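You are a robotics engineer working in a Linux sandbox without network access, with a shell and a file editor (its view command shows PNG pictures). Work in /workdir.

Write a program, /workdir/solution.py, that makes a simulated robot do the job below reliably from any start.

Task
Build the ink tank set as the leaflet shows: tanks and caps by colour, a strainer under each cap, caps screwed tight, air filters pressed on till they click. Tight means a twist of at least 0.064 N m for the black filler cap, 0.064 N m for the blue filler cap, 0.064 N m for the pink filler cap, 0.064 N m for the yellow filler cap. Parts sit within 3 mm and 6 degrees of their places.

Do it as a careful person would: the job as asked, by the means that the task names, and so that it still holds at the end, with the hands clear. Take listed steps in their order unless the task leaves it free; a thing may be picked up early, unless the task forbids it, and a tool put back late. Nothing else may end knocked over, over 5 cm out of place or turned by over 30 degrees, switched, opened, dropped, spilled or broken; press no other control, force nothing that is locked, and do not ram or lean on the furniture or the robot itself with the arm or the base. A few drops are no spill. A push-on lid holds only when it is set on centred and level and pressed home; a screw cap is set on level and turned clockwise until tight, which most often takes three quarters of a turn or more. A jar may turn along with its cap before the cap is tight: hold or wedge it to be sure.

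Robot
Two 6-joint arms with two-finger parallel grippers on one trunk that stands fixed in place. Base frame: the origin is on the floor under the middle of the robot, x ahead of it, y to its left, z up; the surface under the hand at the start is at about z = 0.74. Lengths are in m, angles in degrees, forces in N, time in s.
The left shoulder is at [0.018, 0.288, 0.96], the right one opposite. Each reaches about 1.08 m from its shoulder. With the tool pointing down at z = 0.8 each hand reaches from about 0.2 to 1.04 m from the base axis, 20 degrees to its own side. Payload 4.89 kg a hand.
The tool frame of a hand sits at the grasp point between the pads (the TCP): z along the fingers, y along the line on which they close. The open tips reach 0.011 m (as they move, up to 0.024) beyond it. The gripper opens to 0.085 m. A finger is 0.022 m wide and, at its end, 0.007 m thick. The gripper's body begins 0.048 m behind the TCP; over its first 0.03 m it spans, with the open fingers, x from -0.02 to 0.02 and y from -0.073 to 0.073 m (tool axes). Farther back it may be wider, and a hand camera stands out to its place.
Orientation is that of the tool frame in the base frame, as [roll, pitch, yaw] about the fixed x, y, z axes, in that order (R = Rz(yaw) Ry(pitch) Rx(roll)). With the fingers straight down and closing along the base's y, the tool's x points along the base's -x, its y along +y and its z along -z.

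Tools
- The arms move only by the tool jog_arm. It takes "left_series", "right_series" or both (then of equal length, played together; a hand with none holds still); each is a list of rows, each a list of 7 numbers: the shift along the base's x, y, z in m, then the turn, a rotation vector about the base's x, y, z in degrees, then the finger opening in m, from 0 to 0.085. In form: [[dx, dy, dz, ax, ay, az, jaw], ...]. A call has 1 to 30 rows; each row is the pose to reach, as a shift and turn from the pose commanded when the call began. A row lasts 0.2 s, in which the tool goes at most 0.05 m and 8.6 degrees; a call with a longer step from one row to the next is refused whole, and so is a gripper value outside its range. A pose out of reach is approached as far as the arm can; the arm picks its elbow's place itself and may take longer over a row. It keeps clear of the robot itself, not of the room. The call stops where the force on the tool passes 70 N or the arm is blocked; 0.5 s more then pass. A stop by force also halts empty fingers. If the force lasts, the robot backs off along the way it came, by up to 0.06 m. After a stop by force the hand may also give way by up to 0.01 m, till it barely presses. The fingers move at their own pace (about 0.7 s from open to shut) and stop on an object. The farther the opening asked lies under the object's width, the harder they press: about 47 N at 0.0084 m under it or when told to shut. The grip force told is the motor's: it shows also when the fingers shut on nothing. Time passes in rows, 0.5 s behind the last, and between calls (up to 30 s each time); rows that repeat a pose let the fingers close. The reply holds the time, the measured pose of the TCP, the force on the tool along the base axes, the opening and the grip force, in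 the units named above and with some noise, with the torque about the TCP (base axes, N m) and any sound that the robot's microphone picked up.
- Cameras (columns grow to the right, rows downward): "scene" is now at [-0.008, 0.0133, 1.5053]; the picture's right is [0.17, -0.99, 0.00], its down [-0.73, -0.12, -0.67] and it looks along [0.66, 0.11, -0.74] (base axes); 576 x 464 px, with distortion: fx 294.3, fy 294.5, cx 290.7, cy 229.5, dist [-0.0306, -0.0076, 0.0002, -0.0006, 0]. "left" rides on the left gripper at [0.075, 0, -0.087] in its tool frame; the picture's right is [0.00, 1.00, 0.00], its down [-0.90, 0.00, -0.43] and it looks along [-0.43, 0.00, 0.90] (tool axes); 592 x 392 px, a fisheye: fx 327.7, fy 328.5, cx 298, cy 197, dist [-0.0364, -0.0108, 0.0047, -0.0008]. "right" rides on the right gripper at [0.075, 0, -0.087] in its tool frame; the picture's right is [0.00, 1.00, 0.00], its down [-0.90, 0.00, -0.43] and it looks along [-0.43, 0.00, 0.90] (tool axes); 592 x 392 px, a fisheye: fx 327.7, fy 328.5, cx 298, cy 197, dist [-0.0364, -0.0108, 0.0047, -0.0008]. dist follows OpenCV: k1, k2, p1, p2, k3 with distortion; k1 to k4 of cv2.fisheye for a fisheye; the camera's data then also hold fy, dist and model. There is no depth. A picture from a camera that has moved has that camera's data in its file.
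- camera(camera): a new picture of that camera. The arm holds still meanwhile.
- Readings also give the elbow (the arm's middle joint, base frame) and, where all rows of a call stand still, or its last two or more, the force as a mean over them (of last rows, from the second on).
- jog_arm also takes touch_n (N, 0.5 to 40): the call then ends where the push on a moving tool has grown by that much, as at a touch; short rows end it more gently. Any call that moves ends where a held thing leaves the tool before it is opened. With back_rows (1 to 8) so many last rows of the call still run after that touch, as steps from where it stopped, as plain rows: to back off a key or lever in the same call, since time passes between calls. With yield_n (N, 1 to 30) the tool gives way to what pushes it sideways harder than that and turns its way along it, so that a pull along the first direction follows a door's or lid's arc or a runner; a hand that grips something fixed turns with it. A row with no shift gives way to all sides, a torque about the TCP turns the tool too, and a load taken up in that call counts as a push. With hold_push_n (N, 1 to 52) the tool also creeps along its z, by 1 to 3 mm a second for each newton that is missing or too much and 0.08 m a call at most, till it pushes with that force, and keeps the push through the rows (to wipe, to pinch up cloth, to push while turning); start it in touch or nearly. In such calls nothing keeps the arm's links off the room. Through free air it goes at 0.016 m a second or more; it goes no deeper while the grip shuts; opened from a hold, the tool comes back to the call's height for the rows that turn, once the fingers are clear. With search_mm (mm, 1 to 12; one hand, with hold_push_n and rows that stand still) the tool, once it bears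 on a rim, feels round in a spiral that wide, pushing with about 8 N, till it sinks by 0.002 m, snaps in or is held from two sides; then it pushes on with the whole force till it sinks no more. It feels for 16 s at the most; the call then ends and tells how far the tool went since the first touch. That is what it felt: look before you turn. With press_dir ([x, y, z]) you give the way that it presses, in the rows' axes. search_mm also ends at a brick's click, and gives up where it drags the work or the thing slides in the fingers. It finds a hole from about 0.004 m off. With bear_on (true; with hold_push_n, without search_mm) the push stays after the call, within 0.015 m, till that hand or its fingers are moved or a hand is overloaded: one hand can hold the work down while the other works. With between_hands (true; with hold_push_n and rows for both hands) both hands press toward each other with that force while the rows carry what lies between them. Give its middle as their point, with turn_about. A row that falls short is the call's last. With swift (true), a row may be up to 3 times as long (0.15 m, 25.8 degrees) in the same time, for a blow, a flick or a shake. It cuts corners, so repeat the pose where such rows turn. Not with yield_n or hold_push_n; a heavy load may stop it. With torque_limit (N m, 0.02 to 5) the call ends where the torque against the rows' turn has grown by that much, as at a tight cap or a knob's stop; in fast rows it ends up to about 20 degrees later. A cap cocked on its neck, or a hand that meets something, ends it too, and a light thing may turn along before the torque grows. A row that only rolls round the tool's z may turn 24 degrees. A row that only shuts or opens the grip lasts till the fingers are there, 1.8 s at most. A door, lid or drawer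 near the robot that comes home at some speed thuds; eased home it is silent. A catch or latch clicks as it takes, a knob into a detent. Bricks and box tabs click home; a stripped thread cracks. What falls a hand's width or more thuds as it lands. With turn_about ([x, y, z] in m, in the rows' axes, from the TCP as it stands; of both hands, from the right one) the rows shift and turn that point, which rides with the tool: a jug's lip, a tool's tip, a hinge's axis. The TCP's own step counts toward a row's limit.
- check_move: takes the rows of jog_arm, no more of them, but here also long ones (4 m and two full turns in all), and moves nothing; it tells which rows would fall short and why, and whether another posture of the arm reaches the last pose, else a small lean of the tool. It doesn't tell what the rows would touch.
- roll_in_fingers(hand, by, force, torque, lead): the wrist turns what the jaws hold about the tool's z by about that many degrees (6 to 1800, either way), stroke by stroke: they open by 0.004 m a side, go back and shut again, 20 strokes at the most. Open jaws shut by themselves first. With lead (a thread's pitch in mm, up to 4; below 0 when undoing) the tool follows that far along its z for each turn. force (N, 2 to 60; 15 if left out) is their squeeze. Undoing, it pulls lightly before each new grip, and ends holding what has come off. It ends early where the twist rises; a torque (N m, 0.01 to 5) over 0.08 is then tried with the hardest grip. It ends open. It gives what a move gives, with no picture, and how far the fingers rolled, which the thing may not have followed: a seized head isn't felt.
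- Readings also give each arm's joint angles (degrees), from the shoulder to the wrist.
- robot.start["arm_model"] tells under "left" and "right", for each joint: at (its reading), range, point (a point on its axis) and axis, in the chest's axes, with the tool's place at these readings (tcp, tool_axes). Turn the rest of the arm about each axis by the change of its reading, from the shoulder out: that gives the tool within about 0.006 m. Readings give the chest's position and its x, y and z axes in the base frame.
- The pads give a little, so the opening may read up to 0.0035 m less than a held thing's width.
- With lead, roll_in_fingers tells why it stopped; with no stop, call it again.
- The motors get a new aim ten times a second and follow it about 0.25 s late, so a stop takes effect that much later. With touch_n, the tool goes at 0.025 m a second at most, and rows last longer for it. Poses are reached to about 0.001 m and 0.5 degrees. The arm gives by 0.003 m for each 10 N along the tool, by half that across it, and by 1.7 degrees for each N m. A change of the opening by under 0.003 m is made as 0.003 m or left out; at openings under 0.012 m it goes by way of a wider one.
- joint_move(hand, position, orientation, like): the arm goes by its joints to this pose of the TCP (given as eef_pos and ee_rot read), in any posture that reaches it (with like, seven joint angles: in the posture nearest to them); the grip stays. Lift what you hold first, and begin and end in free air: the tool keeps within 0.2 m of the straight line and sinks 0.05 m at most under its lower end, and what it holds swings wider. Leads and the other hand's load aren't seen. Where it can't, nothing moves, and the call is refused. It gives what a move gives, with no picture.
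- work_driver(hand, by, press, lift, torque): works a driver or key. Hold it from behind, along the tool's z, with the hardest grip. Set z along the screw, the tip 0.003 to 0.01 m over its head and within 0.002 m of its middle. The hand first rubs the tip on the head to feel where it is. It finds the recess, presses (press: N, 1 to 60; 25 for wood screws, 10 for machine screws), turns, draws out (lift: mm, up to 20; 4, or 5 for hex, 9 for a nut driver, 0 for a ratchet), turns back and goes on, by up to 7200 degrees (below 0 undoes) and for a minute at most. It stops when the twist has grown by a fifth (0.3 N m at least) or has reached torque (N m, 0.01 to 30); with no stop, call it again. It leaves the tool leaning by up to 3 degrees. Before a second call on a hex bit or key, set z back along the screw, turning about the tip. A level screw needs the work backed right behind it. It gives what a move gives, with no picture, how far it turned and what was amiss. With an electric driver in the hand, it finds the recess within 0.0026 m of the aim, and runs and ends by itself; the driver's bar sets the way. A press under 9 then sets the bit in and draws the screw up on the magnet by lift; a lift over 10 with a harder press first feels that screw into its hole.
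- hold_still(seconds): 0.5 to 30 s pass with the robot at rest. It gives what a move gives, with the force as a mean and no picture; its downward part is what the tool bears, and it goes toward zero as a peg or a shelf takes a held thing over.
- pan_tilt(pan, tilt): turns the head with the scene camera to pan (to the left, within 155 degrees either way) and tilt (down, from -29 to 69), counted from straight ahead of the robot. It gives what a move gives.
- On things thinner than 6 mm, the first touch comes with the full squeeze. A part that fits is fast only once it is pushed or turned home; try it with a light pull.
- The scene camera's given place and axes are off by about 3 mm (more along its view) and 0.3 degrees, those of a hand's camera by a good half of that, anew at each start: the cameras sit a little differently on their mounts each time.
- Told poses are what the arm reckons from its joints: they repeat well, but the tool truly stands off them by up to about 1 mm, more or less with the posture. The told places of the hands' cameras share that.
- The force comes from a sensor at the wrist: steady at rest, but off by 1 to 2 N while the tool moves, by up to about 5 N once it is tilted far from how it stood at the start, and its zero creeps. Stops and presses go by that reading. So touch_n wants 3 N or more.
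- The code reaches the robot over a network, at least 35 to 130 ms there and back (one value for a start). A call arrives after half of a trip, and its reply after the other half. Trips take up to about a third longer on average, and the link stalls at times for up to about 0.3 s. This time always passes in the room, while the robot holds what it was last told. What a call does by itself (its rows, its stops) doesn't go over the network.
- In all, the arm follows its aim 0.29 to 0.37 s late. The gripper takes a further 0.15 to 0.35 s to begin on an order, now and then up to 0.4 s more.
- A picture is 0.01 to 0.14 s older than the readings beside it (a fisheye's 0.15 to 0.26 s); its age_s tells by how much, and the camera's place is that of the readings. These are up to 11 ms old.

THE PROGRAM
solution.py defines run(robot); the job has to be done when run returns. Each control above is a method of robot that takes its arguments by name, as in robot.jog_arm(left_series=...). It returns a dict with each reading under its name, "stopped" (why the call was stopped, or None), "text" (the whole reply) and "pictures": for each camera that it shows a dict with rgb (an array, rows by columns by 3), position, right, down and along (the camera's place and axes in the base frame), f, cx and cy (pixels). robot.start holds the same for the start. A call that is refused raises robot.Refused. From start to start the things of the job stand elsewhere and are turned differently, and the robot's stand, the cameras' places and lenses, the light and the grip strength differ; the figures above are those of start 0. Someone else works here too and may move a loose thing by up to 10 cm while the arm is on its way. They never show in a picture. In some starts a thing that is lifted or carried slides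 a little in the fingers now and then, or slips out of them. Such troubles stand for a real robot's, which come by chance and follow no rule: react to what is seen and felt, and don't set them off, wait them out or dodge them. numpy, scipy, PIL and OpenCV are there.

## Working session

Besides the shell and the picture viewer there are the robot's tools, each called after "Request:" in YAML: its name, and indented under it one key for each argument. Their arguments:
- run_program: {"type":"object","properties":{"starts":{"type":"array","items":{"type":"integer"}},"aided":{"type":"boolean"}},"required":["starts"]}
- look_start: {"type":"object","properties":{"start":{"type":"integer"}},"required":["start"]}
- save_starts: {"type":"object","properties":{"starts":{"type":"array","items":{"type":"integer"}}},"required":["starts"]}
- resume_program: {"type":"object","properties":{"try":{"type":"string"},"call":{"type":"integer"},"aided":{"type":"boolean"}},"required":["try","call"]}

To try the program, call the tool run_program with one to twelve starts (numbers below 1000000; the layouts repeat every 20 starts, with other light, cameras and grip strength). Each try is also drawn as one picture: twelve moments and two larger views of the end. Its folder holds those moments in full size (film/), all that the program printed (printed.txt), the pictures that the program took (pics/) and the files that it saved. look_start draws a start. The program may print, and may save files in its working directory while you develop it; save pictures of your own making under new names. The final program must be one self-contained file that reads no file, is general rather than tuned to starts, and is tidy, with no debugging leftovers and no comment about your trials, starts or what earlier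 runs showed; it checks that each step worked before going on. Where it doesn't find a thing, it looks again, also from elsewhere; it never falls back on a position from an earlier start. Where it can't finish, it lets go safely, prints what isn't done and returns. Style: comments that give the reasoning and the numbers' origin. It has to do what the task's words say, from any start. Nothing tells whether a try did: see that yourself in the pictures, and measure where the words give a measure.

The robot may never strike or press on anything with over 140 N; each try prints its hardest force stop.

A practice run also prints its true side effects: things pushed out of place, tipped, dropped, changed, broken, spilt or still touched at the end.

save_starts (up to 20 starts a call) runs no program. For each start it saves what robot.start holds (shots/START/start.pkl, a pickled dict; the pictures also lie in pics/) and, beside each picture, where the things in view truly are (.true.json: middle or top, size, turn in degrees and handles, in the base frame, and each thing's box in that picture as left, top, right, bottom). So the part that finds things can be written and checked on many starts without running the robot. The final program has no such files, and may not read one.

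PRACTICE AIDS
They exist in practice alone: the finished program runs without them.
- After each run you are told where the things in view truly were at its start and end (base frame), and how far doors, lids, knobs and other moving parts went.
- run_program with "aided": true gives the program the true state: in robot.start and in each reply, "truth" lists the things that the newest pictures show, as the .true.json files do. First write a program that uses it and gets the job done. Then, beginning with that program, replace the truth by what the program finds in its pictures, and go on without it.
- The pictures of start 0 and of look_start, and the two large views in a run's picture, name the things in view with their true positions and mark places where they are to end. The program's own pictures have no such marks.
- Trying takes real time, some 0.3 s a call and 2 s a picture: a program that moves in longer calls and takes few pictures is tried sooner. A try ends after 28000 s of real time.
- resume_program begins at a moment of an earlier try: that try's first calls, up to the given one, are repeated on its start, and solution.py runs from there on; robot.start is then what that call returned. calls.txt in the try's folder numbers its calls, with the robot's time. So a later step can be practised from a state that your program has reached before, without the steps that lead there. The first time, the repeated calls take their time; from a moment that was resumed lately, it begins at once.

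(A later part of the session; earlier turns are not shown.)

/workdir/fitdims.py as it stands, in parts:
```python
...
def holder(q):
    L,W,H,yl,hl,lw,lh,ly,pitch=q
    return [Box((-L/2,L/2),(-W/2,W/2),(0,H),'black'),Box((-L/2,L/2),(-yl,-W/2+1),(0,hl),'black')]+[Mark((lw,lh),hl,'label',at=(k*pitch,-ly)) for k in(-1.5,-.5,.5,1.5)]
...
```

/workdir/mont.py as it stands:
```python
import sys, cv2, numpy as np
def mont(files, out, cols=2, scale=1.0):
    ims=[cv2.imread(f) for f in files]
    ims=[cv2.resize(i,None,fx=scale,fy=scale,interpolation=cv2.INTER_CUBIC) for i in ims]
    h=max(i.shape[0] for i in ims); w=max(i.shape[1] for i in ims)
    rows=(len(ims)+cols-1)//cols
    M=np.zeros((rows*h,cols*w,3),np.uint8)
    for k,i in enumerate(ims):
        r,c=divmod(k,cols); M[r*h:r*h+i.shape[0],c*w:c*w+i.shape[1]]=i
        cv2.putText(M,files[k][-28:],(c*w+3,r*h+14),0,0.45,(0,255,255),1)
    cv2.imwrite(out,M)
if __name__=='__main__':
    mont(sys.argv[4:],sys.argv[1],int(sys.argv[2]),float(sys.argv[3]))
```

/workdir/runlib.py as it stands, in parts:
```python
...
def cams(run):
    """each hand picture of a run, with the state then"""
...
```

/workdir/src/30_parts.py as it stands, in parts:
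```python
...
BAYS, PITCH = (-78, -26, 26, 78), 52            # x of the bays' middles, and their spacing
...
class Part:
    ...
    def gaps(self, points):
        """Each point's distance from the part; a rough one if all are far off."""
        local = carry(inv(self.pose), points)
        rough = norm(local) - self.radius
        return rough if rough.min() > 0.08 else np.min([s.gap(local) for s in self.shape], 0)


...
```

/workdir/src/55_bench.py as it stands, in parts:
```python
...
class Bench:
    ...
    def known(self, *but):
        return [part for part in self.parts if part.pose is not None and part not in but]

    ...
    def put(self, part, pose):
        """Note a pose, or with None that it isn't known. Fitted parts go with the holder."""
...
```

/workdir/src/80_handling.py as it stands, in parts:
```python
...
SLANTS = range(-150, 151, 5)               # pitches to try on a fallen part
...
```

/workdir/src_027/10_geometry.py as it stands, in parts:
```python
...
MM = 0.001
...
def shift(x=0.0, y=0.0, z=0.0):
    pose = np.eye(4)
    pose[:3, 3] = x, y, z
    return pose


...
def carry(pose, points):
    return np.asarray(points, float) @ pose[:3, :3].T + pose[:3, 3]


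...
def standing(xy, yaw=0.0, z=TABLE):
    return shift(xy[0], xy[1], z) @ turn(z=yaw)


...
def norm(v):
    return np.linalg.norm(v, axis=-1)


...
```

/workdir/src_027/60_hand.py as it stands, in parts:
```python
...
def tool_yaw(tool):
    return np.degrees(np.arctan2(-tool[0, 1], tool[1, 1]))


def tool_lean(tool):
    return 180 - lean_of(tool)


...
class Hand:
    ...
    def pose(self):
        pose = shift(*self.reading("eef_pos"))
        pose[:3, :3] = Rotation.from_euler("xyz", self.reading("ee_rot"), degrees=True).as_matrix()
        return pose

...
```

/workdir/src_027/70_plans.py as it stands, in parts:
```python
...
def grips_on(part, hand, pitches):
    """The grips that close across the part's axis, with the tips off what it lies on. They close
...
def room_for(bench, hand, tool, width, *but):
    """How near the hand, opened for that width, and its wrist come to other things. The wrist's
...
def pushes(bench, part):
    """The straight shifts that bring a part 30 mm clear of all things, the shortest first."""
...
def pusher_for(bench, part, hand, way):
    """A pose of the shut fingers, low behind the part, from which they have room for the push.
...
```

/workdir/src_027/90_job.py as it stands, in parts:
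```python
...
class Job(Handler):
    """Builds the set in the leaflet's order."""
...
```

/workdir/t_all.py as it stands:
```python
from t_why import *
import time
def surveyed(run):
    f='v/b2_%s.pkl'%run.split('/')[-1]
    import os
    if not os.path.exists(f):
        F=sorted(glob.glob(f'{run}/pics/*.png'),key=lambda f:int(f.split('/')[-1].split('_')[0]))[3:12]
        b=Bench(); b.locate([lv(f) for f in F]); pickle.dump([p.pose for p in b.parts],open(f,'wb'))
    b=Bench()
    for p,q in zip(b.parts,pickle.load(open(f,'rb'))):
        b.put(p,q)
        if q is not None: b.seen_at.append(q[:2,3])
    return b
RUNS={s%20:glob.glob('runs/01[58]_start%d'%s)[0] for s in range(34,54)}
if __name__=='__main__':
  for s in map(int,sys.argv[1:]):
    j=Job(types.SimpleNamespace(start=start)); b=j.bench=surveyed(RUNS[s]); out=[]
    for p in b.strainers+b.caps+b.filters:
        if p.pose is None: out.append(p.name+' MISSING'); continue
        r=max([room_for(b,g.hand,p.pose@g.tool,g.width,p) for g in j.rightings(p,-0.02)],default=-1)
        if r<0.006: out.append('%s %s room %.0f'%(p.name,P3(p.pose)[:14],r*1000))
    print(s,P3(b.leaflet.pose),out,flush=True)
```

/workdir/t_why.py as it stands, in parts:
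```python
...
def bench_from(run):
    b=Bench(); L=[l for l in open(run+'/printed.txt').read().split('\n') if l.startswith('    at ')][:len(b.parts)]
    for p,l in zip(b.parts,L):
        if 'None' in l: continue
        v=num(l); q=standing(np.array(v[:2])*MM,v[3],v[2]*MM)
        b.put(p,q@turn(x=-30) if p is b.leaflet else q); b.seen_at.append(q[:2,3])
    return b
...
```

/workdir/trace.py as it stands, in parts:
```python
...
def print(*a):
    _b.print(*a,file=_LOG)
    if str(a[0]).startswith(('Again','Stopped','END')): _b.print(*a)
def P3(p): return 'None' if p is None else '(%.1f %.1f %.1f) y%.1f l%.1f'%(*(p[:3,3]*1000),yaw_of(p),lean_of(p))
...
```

```bash
cd /workdir && sed -n 262,312p runs/027_start35/log.txt | grep -v "or_propped<search" | cut -c1-230; echo; sed -n 186,300p runs/027_start33/log.txt | grep -v "or_propped<search" | cut -c1-200
```

```text
    fit fit_in_fingers<pick<_pick 0.92/296 [ 0.22 -0.1   0.26 -0.01  0.23 -0.07] (852.4 454.3 752.6) y-80.3 l0.6
  #120 r577 t269 l _follow<pick<_pick n2  -> (852.6 454.8 790.0) y99.7 l0.4 F[ 0.1  0.2 -0.8] Tz-0.040 w54.8/49.0 g19 
    held (0.1 0.1 17.2) [  0.  -0. 180.] ref (0.3 0.1 16.9) [ -0.3  -0.  180. ]
>> insert ['left', 'cover plate', '', ''] cpu 75
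  #121 r582 t273 l _follow<travel<view_set n14  -> (712.0 252.1 873.0) y10.7 l0.3 F[ 0.   0.5 -0.2] Tz-0.010 w54.8/49.0 g19 
INJECT ('plate', 1, 'carry', 0.871401234110604) cover plate (711.9 252.1 855.8) y-169.3 l0.3
  #122 r583 t275 l _follow<travel<view_set n3  -> (712.0 252.1 873.7) y10.7 l0.3 F[-0.1  0.2 -0.3] Tz-0.030 w62.7/62.8 g0 ['heard: thud']
  #123 r584 t276 l _follow<travel<view_set n3  -> (712.0 252.1 873.7) y10.7 l0.3 F[-0.1  0.1 -0.2] Tz-0.030 w48.8/49.0 g0 
Again, since the cover plate slipped out of the fingers
>> free_hands [] cpu 75
  #124 r585 t278 l _follow<set_jaw<let_go n3  -> (712.0 252.1 873.7) y10.7 l0.3 F[-0.2  0.5 -0.3] Tz-0.030 w60.7/60.8 g0 
  #125 r586 t279 l _follow<rise<free_hands n1  -> (712.2 252.0 887.3) y10.7 l0.4 F[-0.1  0.   0.1] Tz-0.040 w60.7/60.8 g0 
>> find ['cover plate'] cpu 75
  #126 r588 t281 l _follow<travel<find n6  -> (711.6 252.2 999.8) y-3.3 l14.9 F[ 0.  -0.5 -0.4] Tz-0.040 w84.8/85.0 g0 
  #127 l cam look<look<find r589
>> locate [''] cpu 76
    at cover plate (713.6 253.7 740.1) y-167.6 l0.0
>> relocate ['cover plate'] cpu 78
>> push_clear ['cover plate'] cpu 80
  #128 r604 t291 l _follow<travel<push_clear n15  -> (713.6 253.4 895.3) y100.2 l0.1 F[-0.3 -0.2 -0.2] Tz-0.030 w0.0/0.0 g30 
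  #129 r610 t297 l _follow<travel<push_clear n26 {'touch_n': 6} -> (714.0 253.9 776.2) y99.9 l0.0 F[0.4 0.2 0.9] Tz0.020 w0.0/0.0 g30 ['stopped in row 26 (left hand']
Again, since the left hand didn't get there: stopped in row 26 (left hand): the force on the tool changed by as much as was asked; the commanded pose now lies on the row's line, as far along as the tool got
>> free_hands [] cpu 80
  #130 r613 t298 l _follow<set_jaw<let_go n3  -> (714.0 253.9 776.6) y99.9 l0.1 F[0.5 0.5 1.4] Tz0.010 w11.9/12.0 g0 
  #131 r615 t300 l _follow<rise<free_hands n5  -> (713.6 253.9 892.3) y99.9 l0.0 F[-0.1 -0.4 -0.2] Tz-0.030 w11.9/12.0 g0 
>> find ['cover plate'] cpu 80
  #132 r618 t305 l _follow<travel<find n16  -> (713.9 253.5 999.6) y-3.1 l15.2 F[-0.3 -0.3 -0.8] Tz-0.060 w85.1/85.0 g0 
  #133 l cam look<look<find r619
>> locate [''] cpu 80
    at cover plate (720.0 255.0 740.1) y-167.7 l0.0
>> relocate ['cover plate'] cpu 82
>> push_clear ['cover plate'] cpu 84
  #134 r631 t314 l _follow<travel<push_clear n17  -> (720.5 254.9 896.0) y120.2 l0.3 F[-0.5 -0.7 -0.1] Tz-0.020 w0.0/0.0 g31 
  #135 r637 t320 l _follow<travel<push_clear n26 {'touch_n': 6} -> (720.2 254.8 776.2) y120.0 l0.3 F[0.3 0.  0.5] Tz-0.010 w0.0/0.0 g31 ['stopped in row 26 (left hand']
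Again, since the left hand didn't get there: stopped in row 26 (left hand): the force on the tool changed by as much as was asked; the commanded pose now lies on the row's line, as far along as the tool got
>> free_hands [] cpu 84
  #136 r640 t322 l _follow<set_jaw<let_go n3  -> (720.1 254.7 776.9) y120.0 l0.4 F[ 0.1 -0.2  1.8] Tz-0.010 w11.9/12.0 g0 
  #137 r642 t324 l _follow<rise<free_hands n5  -> (720.3 254.9 891.6) y120.0 l0.3 F[-0.1 -0.1 -0.8] Tz-0.010 w11.9/12.0 g0 
>> find ['cover plate'] cpu 84
  #138 r645 t329 l _follow<travel<find n19  -> (720.4 254.8 999.9) y-2.8 l15.0 F[-0.3 -0.8 -0.5] Tz-0.070 w85.1/85.0 g0 
  #139 l cam look<look<find r646

    held (-0.5 0.6 17.4) [ -0.2   0.  179.8] ref (-0.2 0.6 17.0) [ -0.5   0.  179.8]
>> insert ['left', 'cover plate', '', ''] cpu 68
  #105 r571 t228 l _follow<travel<view_set n22  -> (718.3 263.7 872.5) y-68.0 l0.2 F[-0.4  1.  -0.7] Tz0.010 w54.7/49.0 g32 
INJECT ('plate', 1, 'carry', 0.7413513291902578) cover plate (719.0 263.5 855.1) y112.2 l0.1
  #106 r573 t230 l _follow<travel<view_set n3  -> (718.3 263.9 872.6) y-68.0 l0.1 F[-0.4  1.  -0.6] Tz0.010 w62.9/62.7 g0 
  #107 r575 t231 l _follow<travel<view_set n3  -> (718.3 263.9 872.6) y-68.0 l0.1 F[-0.4  0.9 -0.4] Tz0.010 w48.7/49.0 g0 
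Again, since the cover plate slipped out of the fingers
>> free_hands [] cpu 69
  #108 r576 t233 l _follow<set_jaw<let_go n3  -> (718.3 263.9 872.6) y-68.0 l0.1 F[-0.3  1.  -0.5] Tz0.020 w60.7/60.7 g0 
  #109 r576 t234 l _follow<rise<free_hands n1  -> (718.1 264.1 887.2) y-68.0 l0.1 F[ 0.1  0.2 -1. ] Tz0.000 w60.7/60.7 g0 
>> find ['cover plate'] cpu 69
  #110 r579 t238 l _follow<travel<find n12  -> (718.6 263.9 1000.5) y-2.2 l14.9 F[-0.9  1.4  0.4] Tz0.080 w84.7/85.0 g0 
  #111 l cam look<look<find r579
>> locate [''] cpu 69
    at cover plate (771.0 279.3 743.8) y74.0 l10.4
>> relocate ['cover plate'] cpu 71
>> pick ['cover plate', ''] cpu 71
  #112 r586 t244 l _follow<travel<pick n13  -> (783.6 312.8 892.1) y74.2 l10.3 F[-0.9  0.6  0.1] Tz0.030 w66.7/67.0 g0 
  #113 l cam look<pick<_pick r587
    fit confirm<sight<pick 0.99/427 [-0.14 -0.93  0.1  -0.03 -0.07  0.03] (771.9 278.9 743.7) y74.0 l10.3
  #114 r588 t245 l _follow<travel<pick n4  -> (783.9 311.8 895.0) y74.2 l10.3 F[-1.1  1.1 -0.2] Tz0.050 w66.7/67.0 g0 
  #115 r591 t250 l _follow<travel<pick n22 {'touch_n': 6} -> (784.2 311.7 790.3) y74.1 l10.3 F[-1.4  0.9  0.4] Tz0.040 w66.7/67.0 g0 
  #116 l cam look<pick<_pick r592
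    fit confirm<sight<pick 0.93/385 [ 0.05  0.53  0.34 -0.15 -0.27  0.02] (771.5 279.0 744.2) y74.0 l10.2
  #117 r593 t251 l _follow<pick<_pick n1  -> (784.1 311.6 790.3) y74.3 l10.2 F[-0.6  0.5  0.5] Tz0.040 w66.7/67.0 g0 
  #118 r594 t253 l _follow<pick<_pick n6 {'touch_n': 5} -> (784.3 311.5 769.0) y74.2 l10.2 F[-1.2  0.3  0.4] Tz0.030 w66.7/67.0 g0 
  #119 r597 t255 l _follow<set_jaw<pick n3  -> (784.6 311.5 770.2) y74.2 l10.1 F[-0.8  0.2  2.7] Tz0.050 w48.7/49.0 g0 
Again, since the fingers didn't close on the cover plate
>> free_hands [] cpu 71
  #120 r598 t256 l _follow<ease<let_go n1  -> (784.6 311.5 770.2) y74.2 l10.1 F[-0.7  0.2  3.1] Tz0.030 w48.7/49.0 g0 
  #121 r600 t258 l _follow<set_jaw<let_go n3  -> (784.8 311.5 769.1) y74.2 l10.5 F[-1.4  0.9  0.6] Tz0.030 w60.7/60.7 g0 
  #122 r601 t260 l _follow<rise<free_hands n5  -> (783.7 311.3 893.4) y74.2 l10.3 F[-0.8  1.3  0.1] Tz0.020 w60.7/60.7 g0 
>> relocate ['cover plate'] cpu 71
>> pick ['cover plate', ''] cpu 71
  #123 r603 t261 l _follow<travel<pick n4  -> (783.7 311.8 892.5) y74.2 l10.3 F[-1.3  0.6  0. ] Tz0.020 w66.7/67.0 g0 
  #124 l cam look<pick<_pick r604
    fit confirm<sight<pick 0.95/425 [ 0.13  0.02 -0.03 -0.04  0.02  0.1 ] (771.5 279.2 744.1) y74.1 l10.2
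  #125 r605 t263 l _follow<travel<pick n4  -> (783.7 311.9 894.5) y74.2 l10.3 F[-1.2  0.2 -0.4] Tz0.010 w66.7/67.0 g0 
  #126 r608 t268 l _follow<travel<pick n22 {'touch_n': 6} -> (783.5 311.5 790.6) y74.2 l10.3 F[-0.5  1.8  0.6] Tz0.060 w66.7/67.0 g0 
  #127 l cam look<pick<_pick r609
    fit confirm<sight<pick 0.95/385 [-0.38  0.62  0.15 -0.13  0.03 -0.03] (770.8 279.0 744.4) y74.1 l10.0
  #128 r610 t269 l _follow<pick<_pick n1  -> (783.5 311.5 790.6) y74.1 l10.1 F[-0.6  1.3  0.4] Tz0.060 w66.7/67.0 g0 
  #129 r611 t271 l _follow<pick<_pick n6 {'touch_n': 5} -> (783.9 312.0 768.8) y74.1 l10.1 F[-0.4  0.8  0.4] Tz0.040 w66.7/67.0 g0 
  #130 r613 t273 l _follow<set_jaw<pick n3  -> (784.3 311.9 770.3) y74.1 l10.0 F[-0.4  0.8  4. ] Tz0.040 w48.7/49.0 g0 
Again, since the fingers didn't close on the cover plate
>> free_hands [] cpu 72
  #131 r615 t274 l _follow<ease<let_go n1  -> (783.4 311.7 770.3) y74.1 l10.0 F[0.4 1.1 3.2] Tz0.050 w48.7/49.0 g0 
  #132 r617 t275 l _follow<set_jaw<let_go n3  -> (783.4 311.7 770.3) y74.1 l10.0 F[-0.6  0.4  0.7] Tz0.030 w60.7/60.7 g0 
  #133 r618 t277 l _follow<rise<free_hands n5  -> (783.4 311.6 893.7) y74.1 l10.0 F[-0.8  1.   0.6] Tz0.030 w60.7/60.7 g0 
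>> relocate ['cover plate'] cpu 72
>> pick ['cover plate', ''] cpu 72
  #134 r619 t279 l _follow<travel<pick n4  -> (783.2 312.6 892.3) y74.1 l10.0 F[-0.4  0.7  0.7] Tz0.040 w66.7/67.0 g0 
  #135 l cam look<pick<_pick r620
    fit confirm<sight<pick 0.91/425 [-0.17  0.71 -0.12 -0.02  0.09  0.59] (770.1 279.0 744.4) y74.7 l10.0
  #136 r621 t281 l _follow<travel<pick n4  -> (782.0 312.2 894.4) y74.8 l9.9 F[-1.2  0.4 -0.4] Tz0.030 w66.7/67.0 g0 
  #137 r624 t286 l _follow<travel<pick n22 {'touch_n': 6} -> (782.2 312.1 791.2) y74.8 l9.9 F[-1.2  0.3  1.5] Tz0.020 w66.7/67.0 g0 
  #138 l cam look<pick<_pick r625
    fit confirm<sight<pick 0.94/385 [ 0.16  0.43  0.15 -0.01  0.05  0.08] (769.7 279.3 744.6) y74.8 l10.0
  #139 r626 t287 l _follow<pick<_pick n1  -> (781.2 312.0 790.2) y74.8 l9.9 F[-0.8  0.3  0.9] Tz0.010 w66.7/67.0 g0 
  #140 r627 t289 l _follow<pick<_pick n6 {'touch_n': 5} -> (781.3 311.9 767.6) y74.8 l9.9 F[-1.2  0.8 -0.1] Tz0.040 w66.7/67.0 g0 
  #141 r630 t290 l _follow<set_jaw<pick n3  -> (782.2 311.5 770.4) y74.8 l9.9 F[-0.6  0.1  6.5] Tz0.050 w49.2/49.0 g0 
Again, since the fingers didn't close on the cover plate
>> free_hands [] cpu 72
  #142 r631 t291 l _follow<ease<let_go n1  -> (782.2 311.9 770.5) y74.8 l10.0 F[-1.5  0.9  1.4] Tz0.010 w48.7/49.0 g0 
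  #143 r633 t293 l _follow<set_jaw<let_go n3  -> (782.2 311.8 770.5) y74.8 l10.0 F[-1.5  1.   1.1] Tz0.020 w60.7/60.7 g0 
  #144 r634 t295 l _follow<rise<free_hands n5  -> (781.5 311.8 893.1) y74.8 l9.9 F[-0.8  0.2  0. ] Tz0.020 w60.7/60.7 g0 
>> push_clear ['cover plate'] cpu 72
Again, since no hand can get at the cover plate
>> free_hands [] cpu 72
>> find ['cover plate'] cpu 72
  #145 r637 t299 l _follow<travel<find n13  -> (769.7 279.2 1000.0) y-0.7 l15.1 F[-1.5  0.3 -0.5] Tz0.030 w84.7/85.0 g0 
  #146 l cam look<look<find r638
>> locate [''] cpu 73
    at cover plate (770.1 279.1 740.0) y75.4 l0.0
>> relocate ['cover plate'] cpu 75
>> pick ['cover plate', ''] cpu 75
  #147 r645 t305 l _follow<travel<pick n13  -> (778.7 313.3 884.9) y75.4 l0.2 F[0.1 0.1 0.2] Tz0.020 w66.7/67.0 g0 
  #148 l cam look<pick<_pick r646
    fit confirm<sight<pick 0.69/414 [ 0.28 -0.32  0.09  0.01 -0.08  0.21] (770.5 279.3 740.1) y75.6 l0.1
    fit confirm<sight<pick 0.69/414 [ 0.29 -0.32  0.09  0.01 -0.08  0.21] (770.5 279.3 740.1) y75.6 l0.1
    fit or_propped<confirm<sight 0.91/429 [ 0.06  0.03  4.06  9.55 -0.05  0.12] (770.1 279.2 744.1) y75.5 l9.6
  #149 r647 t307 l _follow<travel<pick n4  -> (782.5 312.1 894.5) y75.3 l9.5 F[-0.6  0.7 -0.1] Tz0.020 w66.7/67.0 g0 
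  #150 r650 t312 l _follow<travel<pick n22 {'touch_n': 6} -> (782.6 312.1 789.7) y75.3 l9.5 F[-1.2  0.6  0.8] Tz0.010 w66.7/67.0 g0 
  #151 l cam look<pick<_pick r651
    fit confirm<sight<pick 0.92/385 [ 0.25  0.61  0.32  0.02 -0.19 -0.01] (769.7 279.6 744.5) y75.5 l9.6
  #152 r652 t313 l _follow<pick<_pick n1  -> (782.4 313.0 789.6) y75.3 l9.5 F[-1.2  0.5  0.3] Tz0.020 w66.7/67.0 g0 
  #153 r653 t315 l _follow<pick<_pick n6 {'touch_n': 5} -> (781.6 313.0 766.4) y75.3 l9.5 F[-1.2  1.   0.4] Tz0.050 w66.7/67.0 g0 
  #154 r656 t317 l _follow<set_jaw<pick n3  -> (781.7 312.9 766.5) y75.4 l9.7 F[-1.   0.8  0.3] Tz0.040 w55.2/49.0 g36 
  #155 l cam look<pick<_pick r657
    fit fit_in_fingers<pick<_pick 0.89/342 [-0.19  0.21  0.29  0.1   0.26  0.45] (769.0 279.6 744.9) y76.0 l9.7
  #156 r659 t318 l _follow<pick<_pick n2  -> (781.5 311.9 786.9) y75.4 l9.7 F[-0.5  0.7 -1. ] Tz0.020 w55.2/49.0 g36 
    held (35.5 0.2 22.1) [ 0.1  0.2 -0.6] ref (35.6 0.2 21.7) [ 0.   0.5 -0.6]
>> set_down ['left'] cpu 75
  #157 r668 t324 l _follow<is_bare<set_down n25  -> (417.5 391.9 817.4) y98.2 l0.0 F[-0.1  0.  -1.3] Tz0.000 w55.2/49.0 g36 
  #158 l cam look<look<is_bare r669
    fit look<is_bare<set_down 0.85/342 [-0.03 -0.01 -0.03  0.   -0.    0.01] (422.4 356.6 795.7) y98.8 l0.5
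  #159 r672 t326 l _follow<travel<set_down n4  -> (482.6 417.0 803.4) y102.8 l0.3 F[ 0.4  0.1 -0.4] Tz0.010 w55.2/49.0 g36 
  #160 r674 t328 l _follow<travel<set_down n6 {'touch_n': 6} -> (482.5 416.7 780.0) y102.8 l0.3 F[-0.3  0.4 -0.7] Tz0.020 w55.2/49.0 g36 
  #161 r680 t332 l _follow<set_down<relocate n25 {'touch_n': 4} -> (482.7 416.8 762.3) y102.8 l0.4 F[ 0.3  0.1 -0.1] Tz0.010 w55.2/49.0 g36 ['stopped in row 18 (left hand']
  #162 r681 t333 l _follow<set_jaw<let_go n3  -> (482.7 416.8 762.3) y102.8 l0.4 F[ 0.3  0.2 -0.1] Tz0.010 w67.7/67.2 g0 
  #163 r682 t335 l _follow<rise<set_down n5  -> (481.9 416.5 885.2) y102.8 l0.4 F[-0.1  0.3  0.3] Tz0.010 w67.7/67.2 g0 
>> pick ['cover plate', ''] cpu 76
  #164 r686 t341 l _follow<travel<pick n26  -> (490.3 381.9 885.5) y-76.2 l0.2 F[-0.1  0.9 -0.2] Tz0.010 w67.7/67.0 g0 
  #165 l cam look<pick<_pick r686
```

```bash
cd /workdir && export OMP_NUM_THREADS=1; python3 - <<'E'
from runlib import *
from mont import mont
F=[]
for run,ns in (('35',(127,139)),('27',(109,114)),('33',(111,))):
    F+=[c['file'] for c in cams('runs/027_start'+run) if c['n'] in ns]
C=cams('runs/027_start27'); F+=[[c['file'] for c in C if 'find' in c['who']][-1]]
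mont(F,'v/a.png',3,1.0)
E
sed -n 488,512p runs/027_start27/log.txt | grep -v "or_propped<search"| cut -c1-200; grep -n "^Again\|    at \(yellow tank\|cover\)\|>> \(push\|reloc\|pick\|set_d\)" runs/027_start32/log.txt | sed -n 1,100p | cut -c1-150
```

```text
    fit confirm<sight<view_set 0.66/1021 [-0.09 -0.09  0.07 -0.25 -0.04  0.06] (684.7 173.1 740.1) y1.2 l0.3
    fit confirm<sight<view_set 0.66/1021 [-0.09 -0.09  0.07 -0.25 -0.04  0.06] (684.7 173.1 740.1) y1.2 l0.3
    fit inspect 0.18/61 [ 0.96 -2.7   0.86  0.23  0.08  0.  ] (763.9 160.9 823.9) y1.2 l0.2
    seen False
>> find ['strainer'] cpu 78
  #281 r848 t569 l _follow<travel<find n13  -> (762.8 153.6 1000.3) y-10.4 l15.0 F[-0.1 -0.7  0.1] Tz-0.040 w85.3/85.0 g0 
  #282 l cam look<look<find r849
>> locate [''] cpu 78
    at strainer (808.2 125.1 746.3) y-30.0 l78.0
>> relocate ['strainer'] cpu 80
>> push_clear ['strainer'] cpu 81
Again, since no hand can get at the strainer
>> free_hands [] cpu 81
>> find ['strainer'] cpu 81
  #283 r855 t574 l _follow<travel<find n5  -> (795.3 130.3 999.5) y-12.0 l11.9 F[ 0.  -0.2  0.6] Tz-0.010 w85.3/85.0 g0 
  #284 l cam look<look<find r857
>> locate [''] cpu 81
25:    at cover plate (804.7 460.2 752.0) y-99.8 l0.0
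26:    at yellow tank (598.5 442.5 740.0) y-141.9 l0.0
56:>> pick ['black tank', ''] cpu 66
85:>> pick ['blue tank', ''] cpu 66
114:>> pick ['pink tank', ''] cpu 67
143:>> pick ['yellow tank', ''] cpu 67
164:Again, since the yellow tank slipped out of the fingers
196:    at yellow tank (656.7 -14.5 758.0) y19.8 l90.0
197:>> relocate ['yellow tank'] cpu 75
198:>> pick ['yellow tank', ''] cpu 77
212:>> set_down ['left'] cpu 77
221:>> relocate ['yellow tank'] cpu 78
222:>> pick ['yellow tank', ''] cpu 78
230:    at yellow tank None
231:Again, since the yellow tank isn't where it was
264:    at yellow tank (777.7 190.5 758.0) y-72.9 l90.0
265:>> relocate ['yellow tank'] cpu 86
266:>> pick ['yellow tank', ''] cpu 87
278:>> set_down ['left'] cpu 87
287:>> pick ['yellow tank', ''] cpu 87
322:Again, since the yellow tank slipped out of the fingers
368:    at yellow tank (667.1 53.2 777.2) y-89.0 l68.8
369:>> relocate ['yellow tank'] cpu 97
370:>> pick ['pink cap', ''] cpu 100
385:>> set_down ['right'] cpu 100
394:>> relocate ['yellow tank'] cpu 101
395:>> push_clear ['yellow tank'] cpu 102
396:Again, since no hand can get at the yellow tank
425:    at yellow tank (670.6 53.1 796.0) y91.0 l90.0
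426:>> relocate ['yellow tank'] cpu 109
427:>> pick ['yellow tank', ''] cpu 110
440:    at yellow tank None
441:Again, since the yellow tank isn't where it was
466:    at yellow tank (674.4 54.0 796.0) y91.1 l90.0
467:>> relocate ['yellow tank'] cpu 119
468:>> push_clear ['yellow tank'] cpu 120
469:Again, since no hand can get at the yellow tank
495:    at yellow tank (674.6 53.6 796.0) y90.9 l90.0
496:>> relocate ['yellow tank'] cpu 128
497:>> push_clear ['yellow tank'] cpu 129
498:Again, since no hand can get at the yellow tank
524:    at yellow tank (674.5 53.5 796.0) y90.8 l90.0
525:>> relocate ['yellow tank'] cpu 136
526:>> push_clear ['yellow tank'] cpu 138
527:Again, since no hand can get at the yellow tank
554:    at yellow tank (670.7 53.7 796.0) y91.2 l90.0
555:>> relocate ['yellow tank'] cpu 145
556:>> push_clear ['yellow tank'] cpu 147
600:    at yellow tank (565.5 52.9 768.0) y-94.5 l90.0
601:>> relocate ['yellow tank'] cpu 157
602:>> pick ['yellow tank', ''] cpu 158
614:>> set_down ['left'] cpu 158
623:>> pick ['yellow tank', ''] cpu 158
652:>> pick ['cover plate', ''] cpu 159
672:Again, since the cover plate slipped out of the fingers
685:    at cover plate (565.8 129.4 740.0) y-88.4 l0.0
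686:>> relocate ['cover plate'] cpu 161
687:>> pick ['air filter', ''] cpu 165
700:>> set_down ['right'] cpu 165
709:>> relocate ['cover plate'] cpu 166
710:>> push_clear ['cover plate'] cpu 168
714:Again, since the left hand didn't get there: stopped in row 26 (left hand): the force on the tool changed by as much as was asked; the commanded p
727:    at cover plate (566.4 136.1 740.0) y-88.6 l0.0
728:>> relocate ['cover plate'] cpu 170
729:>> push_clear ['cover plate'] cpu 173
732:Again, since the left hand didn't get there: stopped in row 26 (left hand): the force on the tool changed by as much as was asked; the commanded p
745:    at cover plate (567.6 143.0 740.0) y-88.6 l0.0
746:>> relocate ['cover plate'] cpu 175
747:>> push_clear ['cover plate'] cpu 178
750:Again, since the left hand didn't get there: stopped in row 26 (left hand): the force on the tool changed by as much as was asked; the commanded p
763:    at cover plate (569.1 149.9 740.0) y-89.1 l0.0
764:>> relocate ['cover plate'] cpu 180
765:>> push_clear ['cover plate'] cpu 183
768:Again, since the left hand didn't get there: stopped in row 26 (left hand): the force on the tool changed by as much as was asked; the commanded p
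781:    at cover plate (569.0 156.8 740.0) y-89.3 l0.0
782:>> relocate ['cover plate'] cpu 185
783:>> push_clear ['cover plate'] cpu 188
786:Again, since the left hand didn't get there: stopped in row 26 (left hand): the force on the tool changed by as much as was asked; the commanded p
799:    at cover plate (568.9 163.2 740.0) y-89.2 l0.0
800:>> relocate ['cover plate'] cpu 190
801:>> push_clear ['cover plate'] cpu 192
804:Again, since the left hand didn't get there: stopped in row 26 (left hand): the force on the tool changed by as much as was asked; the commanded p
817:    at cover plate (568.6 169.7 740.1) y-89.2 l0.0
818:>> relocate ['cover plate'] cpu 194
819:>> push_clear ['cover plate'] cpu 196
822:Again, since the left hand didn't get there: stopped in row 26 (left hand): the force on the tool changed by as much as was asked; the commanded p
835:    at cover plate (570.2 177.0 740.1) y-89.2 l0.0
836:>> relocate ['cover plate'] cpu 199
837:>> pick ['cover plate', ''] cpu 199
856:>> set_down ['left'] cpu 200
868:>> pick ['cover plate', ''] cpu 200
885:Again, since the cover plate slipped out of the fingers
899:    at cover plate (686.1 366.8 739.8) y-20.8 l0.0
900:>> pick ['cover plate', ''] cpu 202
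917:Again, since the cover plate slipped out of the fingers
931:    at cover plate (733.6 273.3 739.9) y-54.5 l0.0
932:>> pick ['cover plate', ''] cpu 205
976:>> pick ['strainer', ''] cpu 206
1006:>> pick ['strainer', ''] cpu 207
1036:>> relocate ['strainer'] cpu 208
```

View /workdir/v/a.png

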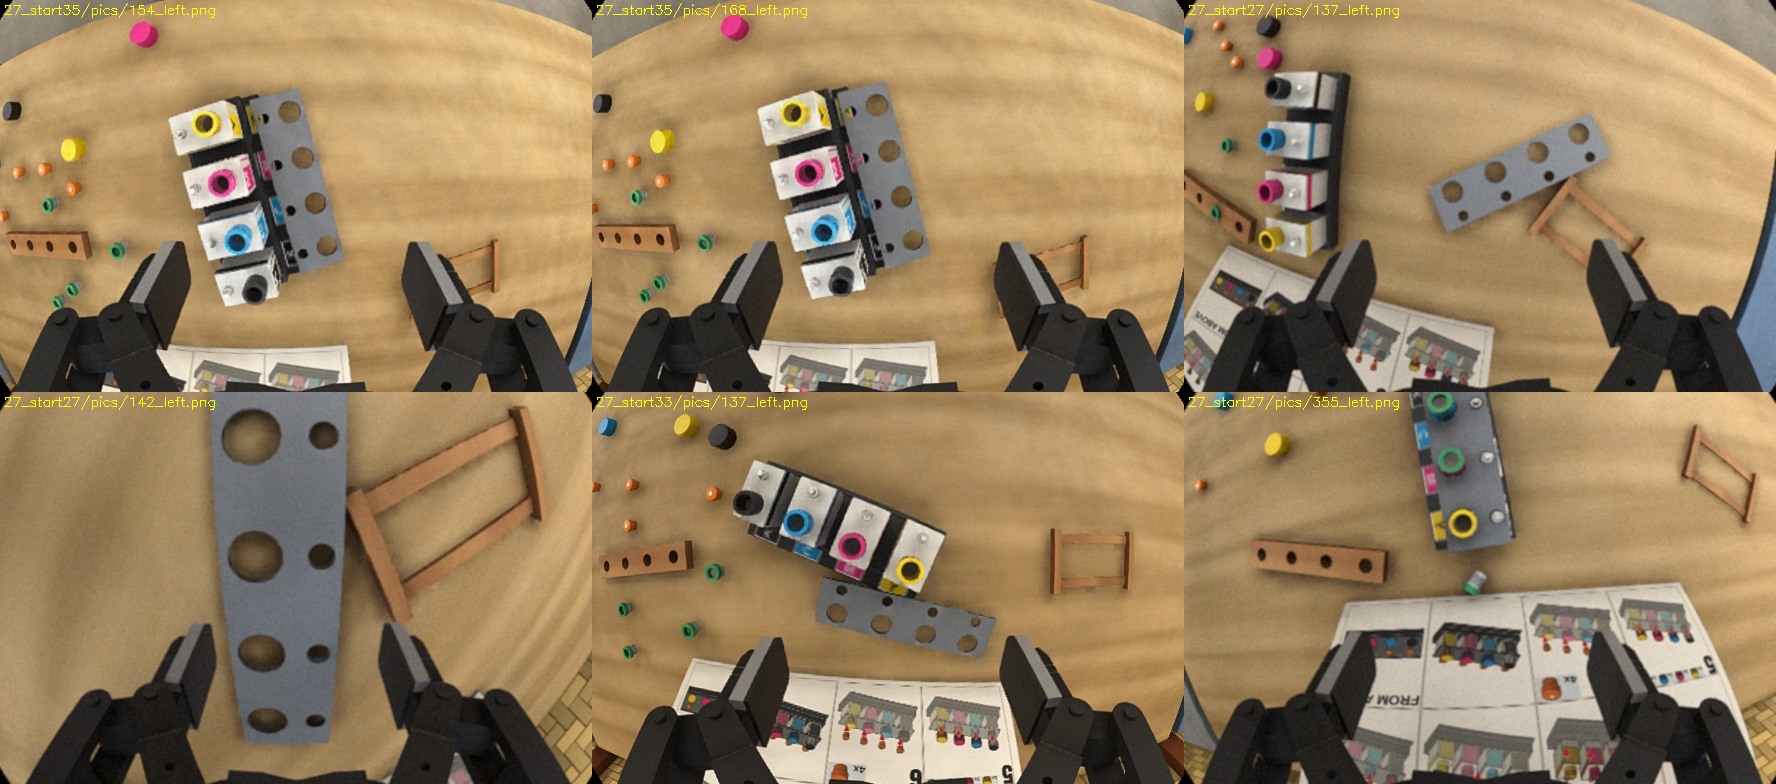

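```bash
cd /workdir && cat t_plan2.py; cat t_why.py; grep -n "    at " runs/027_start27/log.txt | sed -n 1,23p; grep -n "    at strainer" runs/027_start27/log.txt | tail -12
```

```text
from t_all import *
import os,collections
class Sim(Job):
    def pick(self,part,grip):
        h=grip.hand; t=part.pose@grip.tool
        self.log.append('%s%s%.0f/%.0f'%('' if part is self.target else '['+part.name+']',h.name[0],tool_lean(t),room_for(self.bench,h,t,grip.width,part)*1000)); self.g=grip; self.p=part
    def set_down(self,hand):
        pose=next(itertools.chain(*[self.places_for(self.p,self.g,u,4) for u in (True,False)]))
        self.bench.put(self.p,pose); self.log.append('>%.0f(%.0f)'%(lean_of(pose),tool_lean(pose@self.g.tool)))
    def push_clear(self,part):
        P=pushes(self.bench,part)
        for way,hand in itertools.product(P,self.hands):
            tool=pusher_for(self.bench,part,hand,way)
            if tool is not None:
                self.bench.put(part,shift(*way)@part.pose); self.log.append('PUSH%.0f/%.0f'%(norm(way)*1000,tool_lean(tool))); return
        raise Setback('no push of %d'%len(P))
    def find(self,part): raise Setback('lost')
def case(s,rng):
    j=Sim(types.SimpleNamespace(start=start)); b=j.bench=surveyed(RUNS[s]); j.log=[]
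    steps=list(j.steps()); m=rng.choice(eval(os.environ.get("M","[0,0,1,1,2,3,4,5,6,9,11,13,15]")))
    for parts,bay in steps[:m]:
        p=[q for q in parts if q.seat is None][0]; p.seat=shift((0 if bay is None else BAYS[bay])*MM,*np.array(p.way.seat)*MM)
    b.put(b.holder,b.holder.pose)
    parts,bay=steps[m]; p=[q for q in parts if q.seat is None][0]; seat=shift((0 if bay is None else BAYS[bay])*MM,*np.array(p.way.seat)*MM)
    for _ in range(5000):
        r=p.rests[rng.integers(1,len(p.rests))] if rng.random()<0.8 else np.eye(4)
        a=rng.uniform(0,7); u=rng.uniform(); pose=standing(p.trace[:2]*u+(1-u)*b.holder.trace[:2]+rng.uniform(0,.12)*np.array([np.cos(a),np.sin(a)]),rng.uniform(0,360))@r
        pts=carry(pose,np.r_[p.corners,p.corners/2+p.corners.mean(0)/2] if p.is_round else p.hull)
        g=b.gaps(pts,p).min()
        if 0<g<float(os.environ.get('G',.008)) and (b.leaflet.pose[:3,1]@(pose[:3,3]-b.leaflet.trace)<0): break
    near=min(b.known(p),key=lambda q:q.gaps(pts).min())
    b.put(p,pose); j.target=p
    return j,p,seat,near,g
if __name__=='__main__':
  bad=n=0
  for s in map(int,sys.argv[3:]):
    for k in range(int(sys.argv[2])):
      j,p,seat,near,g=case(s,np.random.default_rng([int(sys.argv[1]),s,k])); t0=time.time(); n+=1; pose=p.pose
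      try: j.fetch(j.hand_for(carry(j.bench.holder.pose,seat[:3,3])),[p],seat); res='ok'
      except Setback as e: res='FAIL '+str(e); bad+=1
      if res!='ok' or re.search(r'PUSH|\[',' '.join(j.log)): print(s,k,p.name,P3(pose),'by',near.name,'%.0f'%(g*1000),' '.join(j.log),res,'%.0fs'%(time.time()-t0),flush=True)
  print(bad,n)
from runlib import *
import pickle,types,sys
def bench_from(run):
    b=Bench(); L=[l for l in open(run+'/printed.txt').read().split('\n') if l.startswith('    at ')][:len(b.parts)]
    for p,l in zip(b.parts,L):
        if 'None' in l: continue
        v=num(l); q=standing(np.array(v[:2])*MM,v[3],v[2]*MM)
        b.put(p,q@turn(x=-30) if p is b.leaflet else q); b.seen_at.append(q[:2,3])
    return b
start=pickle.load(open('shots/0/start.pkl','rb'))
if __name__=='__main__':
  for s,k in ((36,0),(39,0),(40,0),(42,0),(44,0),(35,1),(43,1)):
    j=Job(types.SimpleNamespace(start=start)); b=j.bench=bench_from('runs/015_start%d'%s); p=b.tanks[k]; h=j.left
    goal=b.holder.pose@shift(BAYS[k]*MM,0,8*MM)
    print(s,P3(p.pose))
    for g in grips_on(p,h,[0]):
        t=p.pose@g.tool; u=raised(goal@g.tool,.02)
        print('   yaw %.0f pick roll %.0f room %.0f | goal roll %.0f room %.0f'%(tool_yaw(g.tool),h.roll(t),room_for(b,h,t,g.width,p)*1000,h.roll(u),room_for(b,h,u,g.width,p,b.holder)*1000))
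23:    at leaflet (848.8 210.4 742.8) y-94.7 l30.0
24:    at holder (683.0 172.5 740.0) y1.3 l0.0
25:    at cover plate (725.7 517.4 752.0) y-118.2 l0.0
26:    at yellow tank (685.9 323.8 740.0) y125.8 l0.0
27:    at pink tank (547.7 601.7 740.0) y87.1 l0.1
28:    at blue tank (540.1 318.2 740.0) y72.1 l0.0
29:    at black tank (558.6 512.6 740.0) y-11.3 l0.1
30:    at strainer rack (770.6 -30.6 740.0) y75.2 l0.0
31:    at yellow cap (617.4 -62.1 740.0) y-0.0 l0.0
32:    at pink cap (559.0 75.3 740.0) y0.0 l0.0
33:    at blue cap (490.3 -177.1 740.0) y0.0 l0.0
34:    at black cap (508.5 58.2 740.0) y0.0 l0.0
35:    at strainer (795.8 -179.4 740.0) y0.0 l0.0
36:    at strainer (676.8 16.8 740.0) y-0.0 l0.0
37:    at strainer (659.2 -150.2 740.0) y0.0 l0.0
38:    at strainer (779.2 -7.9 740.0) y-0.0 l0.0
39:    at air filter (530.8 -32.7 740.0) y-0.0 l0.0
40:    at air filter (492.8 -69.8 740.0) y0.0 l0.0
41:    at air filter (617.2 -237.3 740.0) y0.0 l0.0
42:    at air filter (559.3 4.1 740.0) y-0.0 l0.0
43:    at plate stand (725.7 517.4 740.0) y-118.2 l0.0
203:    at cover plate (665.4 418.4 740.0) y-56.3 l0.0
269:    at cover plate (656.5 416.6 739.9) y-51.3 l0.0
503:    at strainer (808.2 125.1 746.3) y-30.0 l78.0
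518:    at strainer (808.7 125.9 746.2) y-30.0 l78.0
537:    at strainer (821.8 171.0 746.3) y-45.0 l78.0
553:    at strainer (821.3 170.4 746.5) y-45.0 l78.0
570:    at strainer (821.2 170.3 746.5) y-45.0 l78.0
586:    at strainer (821.2 170.3 746.5) y-45.0 l78.0
602:    at strainer (821.8 170.8 746.5) y-45.0 l78.0
618:    at strainer (821.7 170.9 746.5) y-45.0 l78.0
634:    at strainer (821.2 170.4 746.5) y-45.0 l78.0
650:    at strainer (821.9 171.1 746.3) y-45.0 l78.0
666:    at strainer (821.5 170.4 746.3) y-45.0 l78.0
682:    at strainer (822.3 171.2 746.3) y-45.0 l78.0
```

```bash
cd /workdir && export OMP_NUM_THREADS=1; cat > t_gap.py <<'E'
from t_why import *
j=Job(types.SimpleNamespace(start=start)); b=j.bench=bench_from('runs/027_start27')
steps=list(j.steps())
for parts,bay in steps[:8]:
    p=[q for q in parts if q.seat is None][0]; p.seat=shift((0 if bay is None else BAYS[bay])*MM,*np.array(p.way.seat)*MM)
b.put(b.holder,b.holder.pose)
p=b.strainers[3]
for xy,yaw in (((.8082,.1251),-30),((.8213,.1704),-45)):
    b.put(p,standing(xy,yaw)@p.rests[2]); print(P3(p.pose))
    hull=carry(p.pose,p.hull); print({q.name:round(q.gaps(hull).min()*1000,1) for q in b.known(p) if q.gaps(hull).min()<0.05})
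    R=[(room_for(b,h,p.pose@g.tool,g.width,p),h.name,round(tool_yaw(p.pose@g.tool)),round(tool_lean(p.pose@g.tool))) for h in j.hands for g in grips_on(p,h,SLANTS)]
    print(sorted(R,reverse=True)[:4])
    P=pushes(b,p); print([(round(np.degrees(np.arctan2(w[1],w[0]))),round(norm(w)*1000)) for w in P])
    for w in P:
        for h in j.hands:
            t=pusher_for(b,p,h,w)
            if t is not None: print(w,h.name,tool_yaw(t),tool_lean(t))
E
python3 t_gap.py
```

```text
(808.2 125.1 746.3) yaw -30.00 lean 78.00
{'leaflet': np.float64(5.3), 'holder': np.float64(15.5), 'yellow tank': np.float64(33.6), 'strainer rack': np.float64(43.4)}
[(np.float64(-0.006970886052634956), 'right', 150, 27), (np.float64(-0.006970886052634956), 'left', 150, 27), (np.float64(-0.00729856188890742), 'left', 150, 12), (np.float64(-0.00729856188890742), 'left', -30, 12)]
[(-150, 110), (-160, 130), (-140, 130), (100, 140)]
[-0.02  0.14  0.  ] left 10.0 0.0
(821.3 170.4 746.3) yaw -45.00 lean 78.00
{'leaflet': np.float64(-0.2), 'holder': np.float64(24.9), 'yellow tank': np.float64(33.5)}
[(np.float64(-0.007891155302051806), 'left', -45, 3), (np.float64(-0.00789854792488063), 'left', 135, 22), (np.float64(-0.00789854792488063), 'left', -45, 22), (np.float64(-0.007912038568831927), 'left', 135, 17)]
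[(110, 100), (120, 110), (-140, 140)]
```

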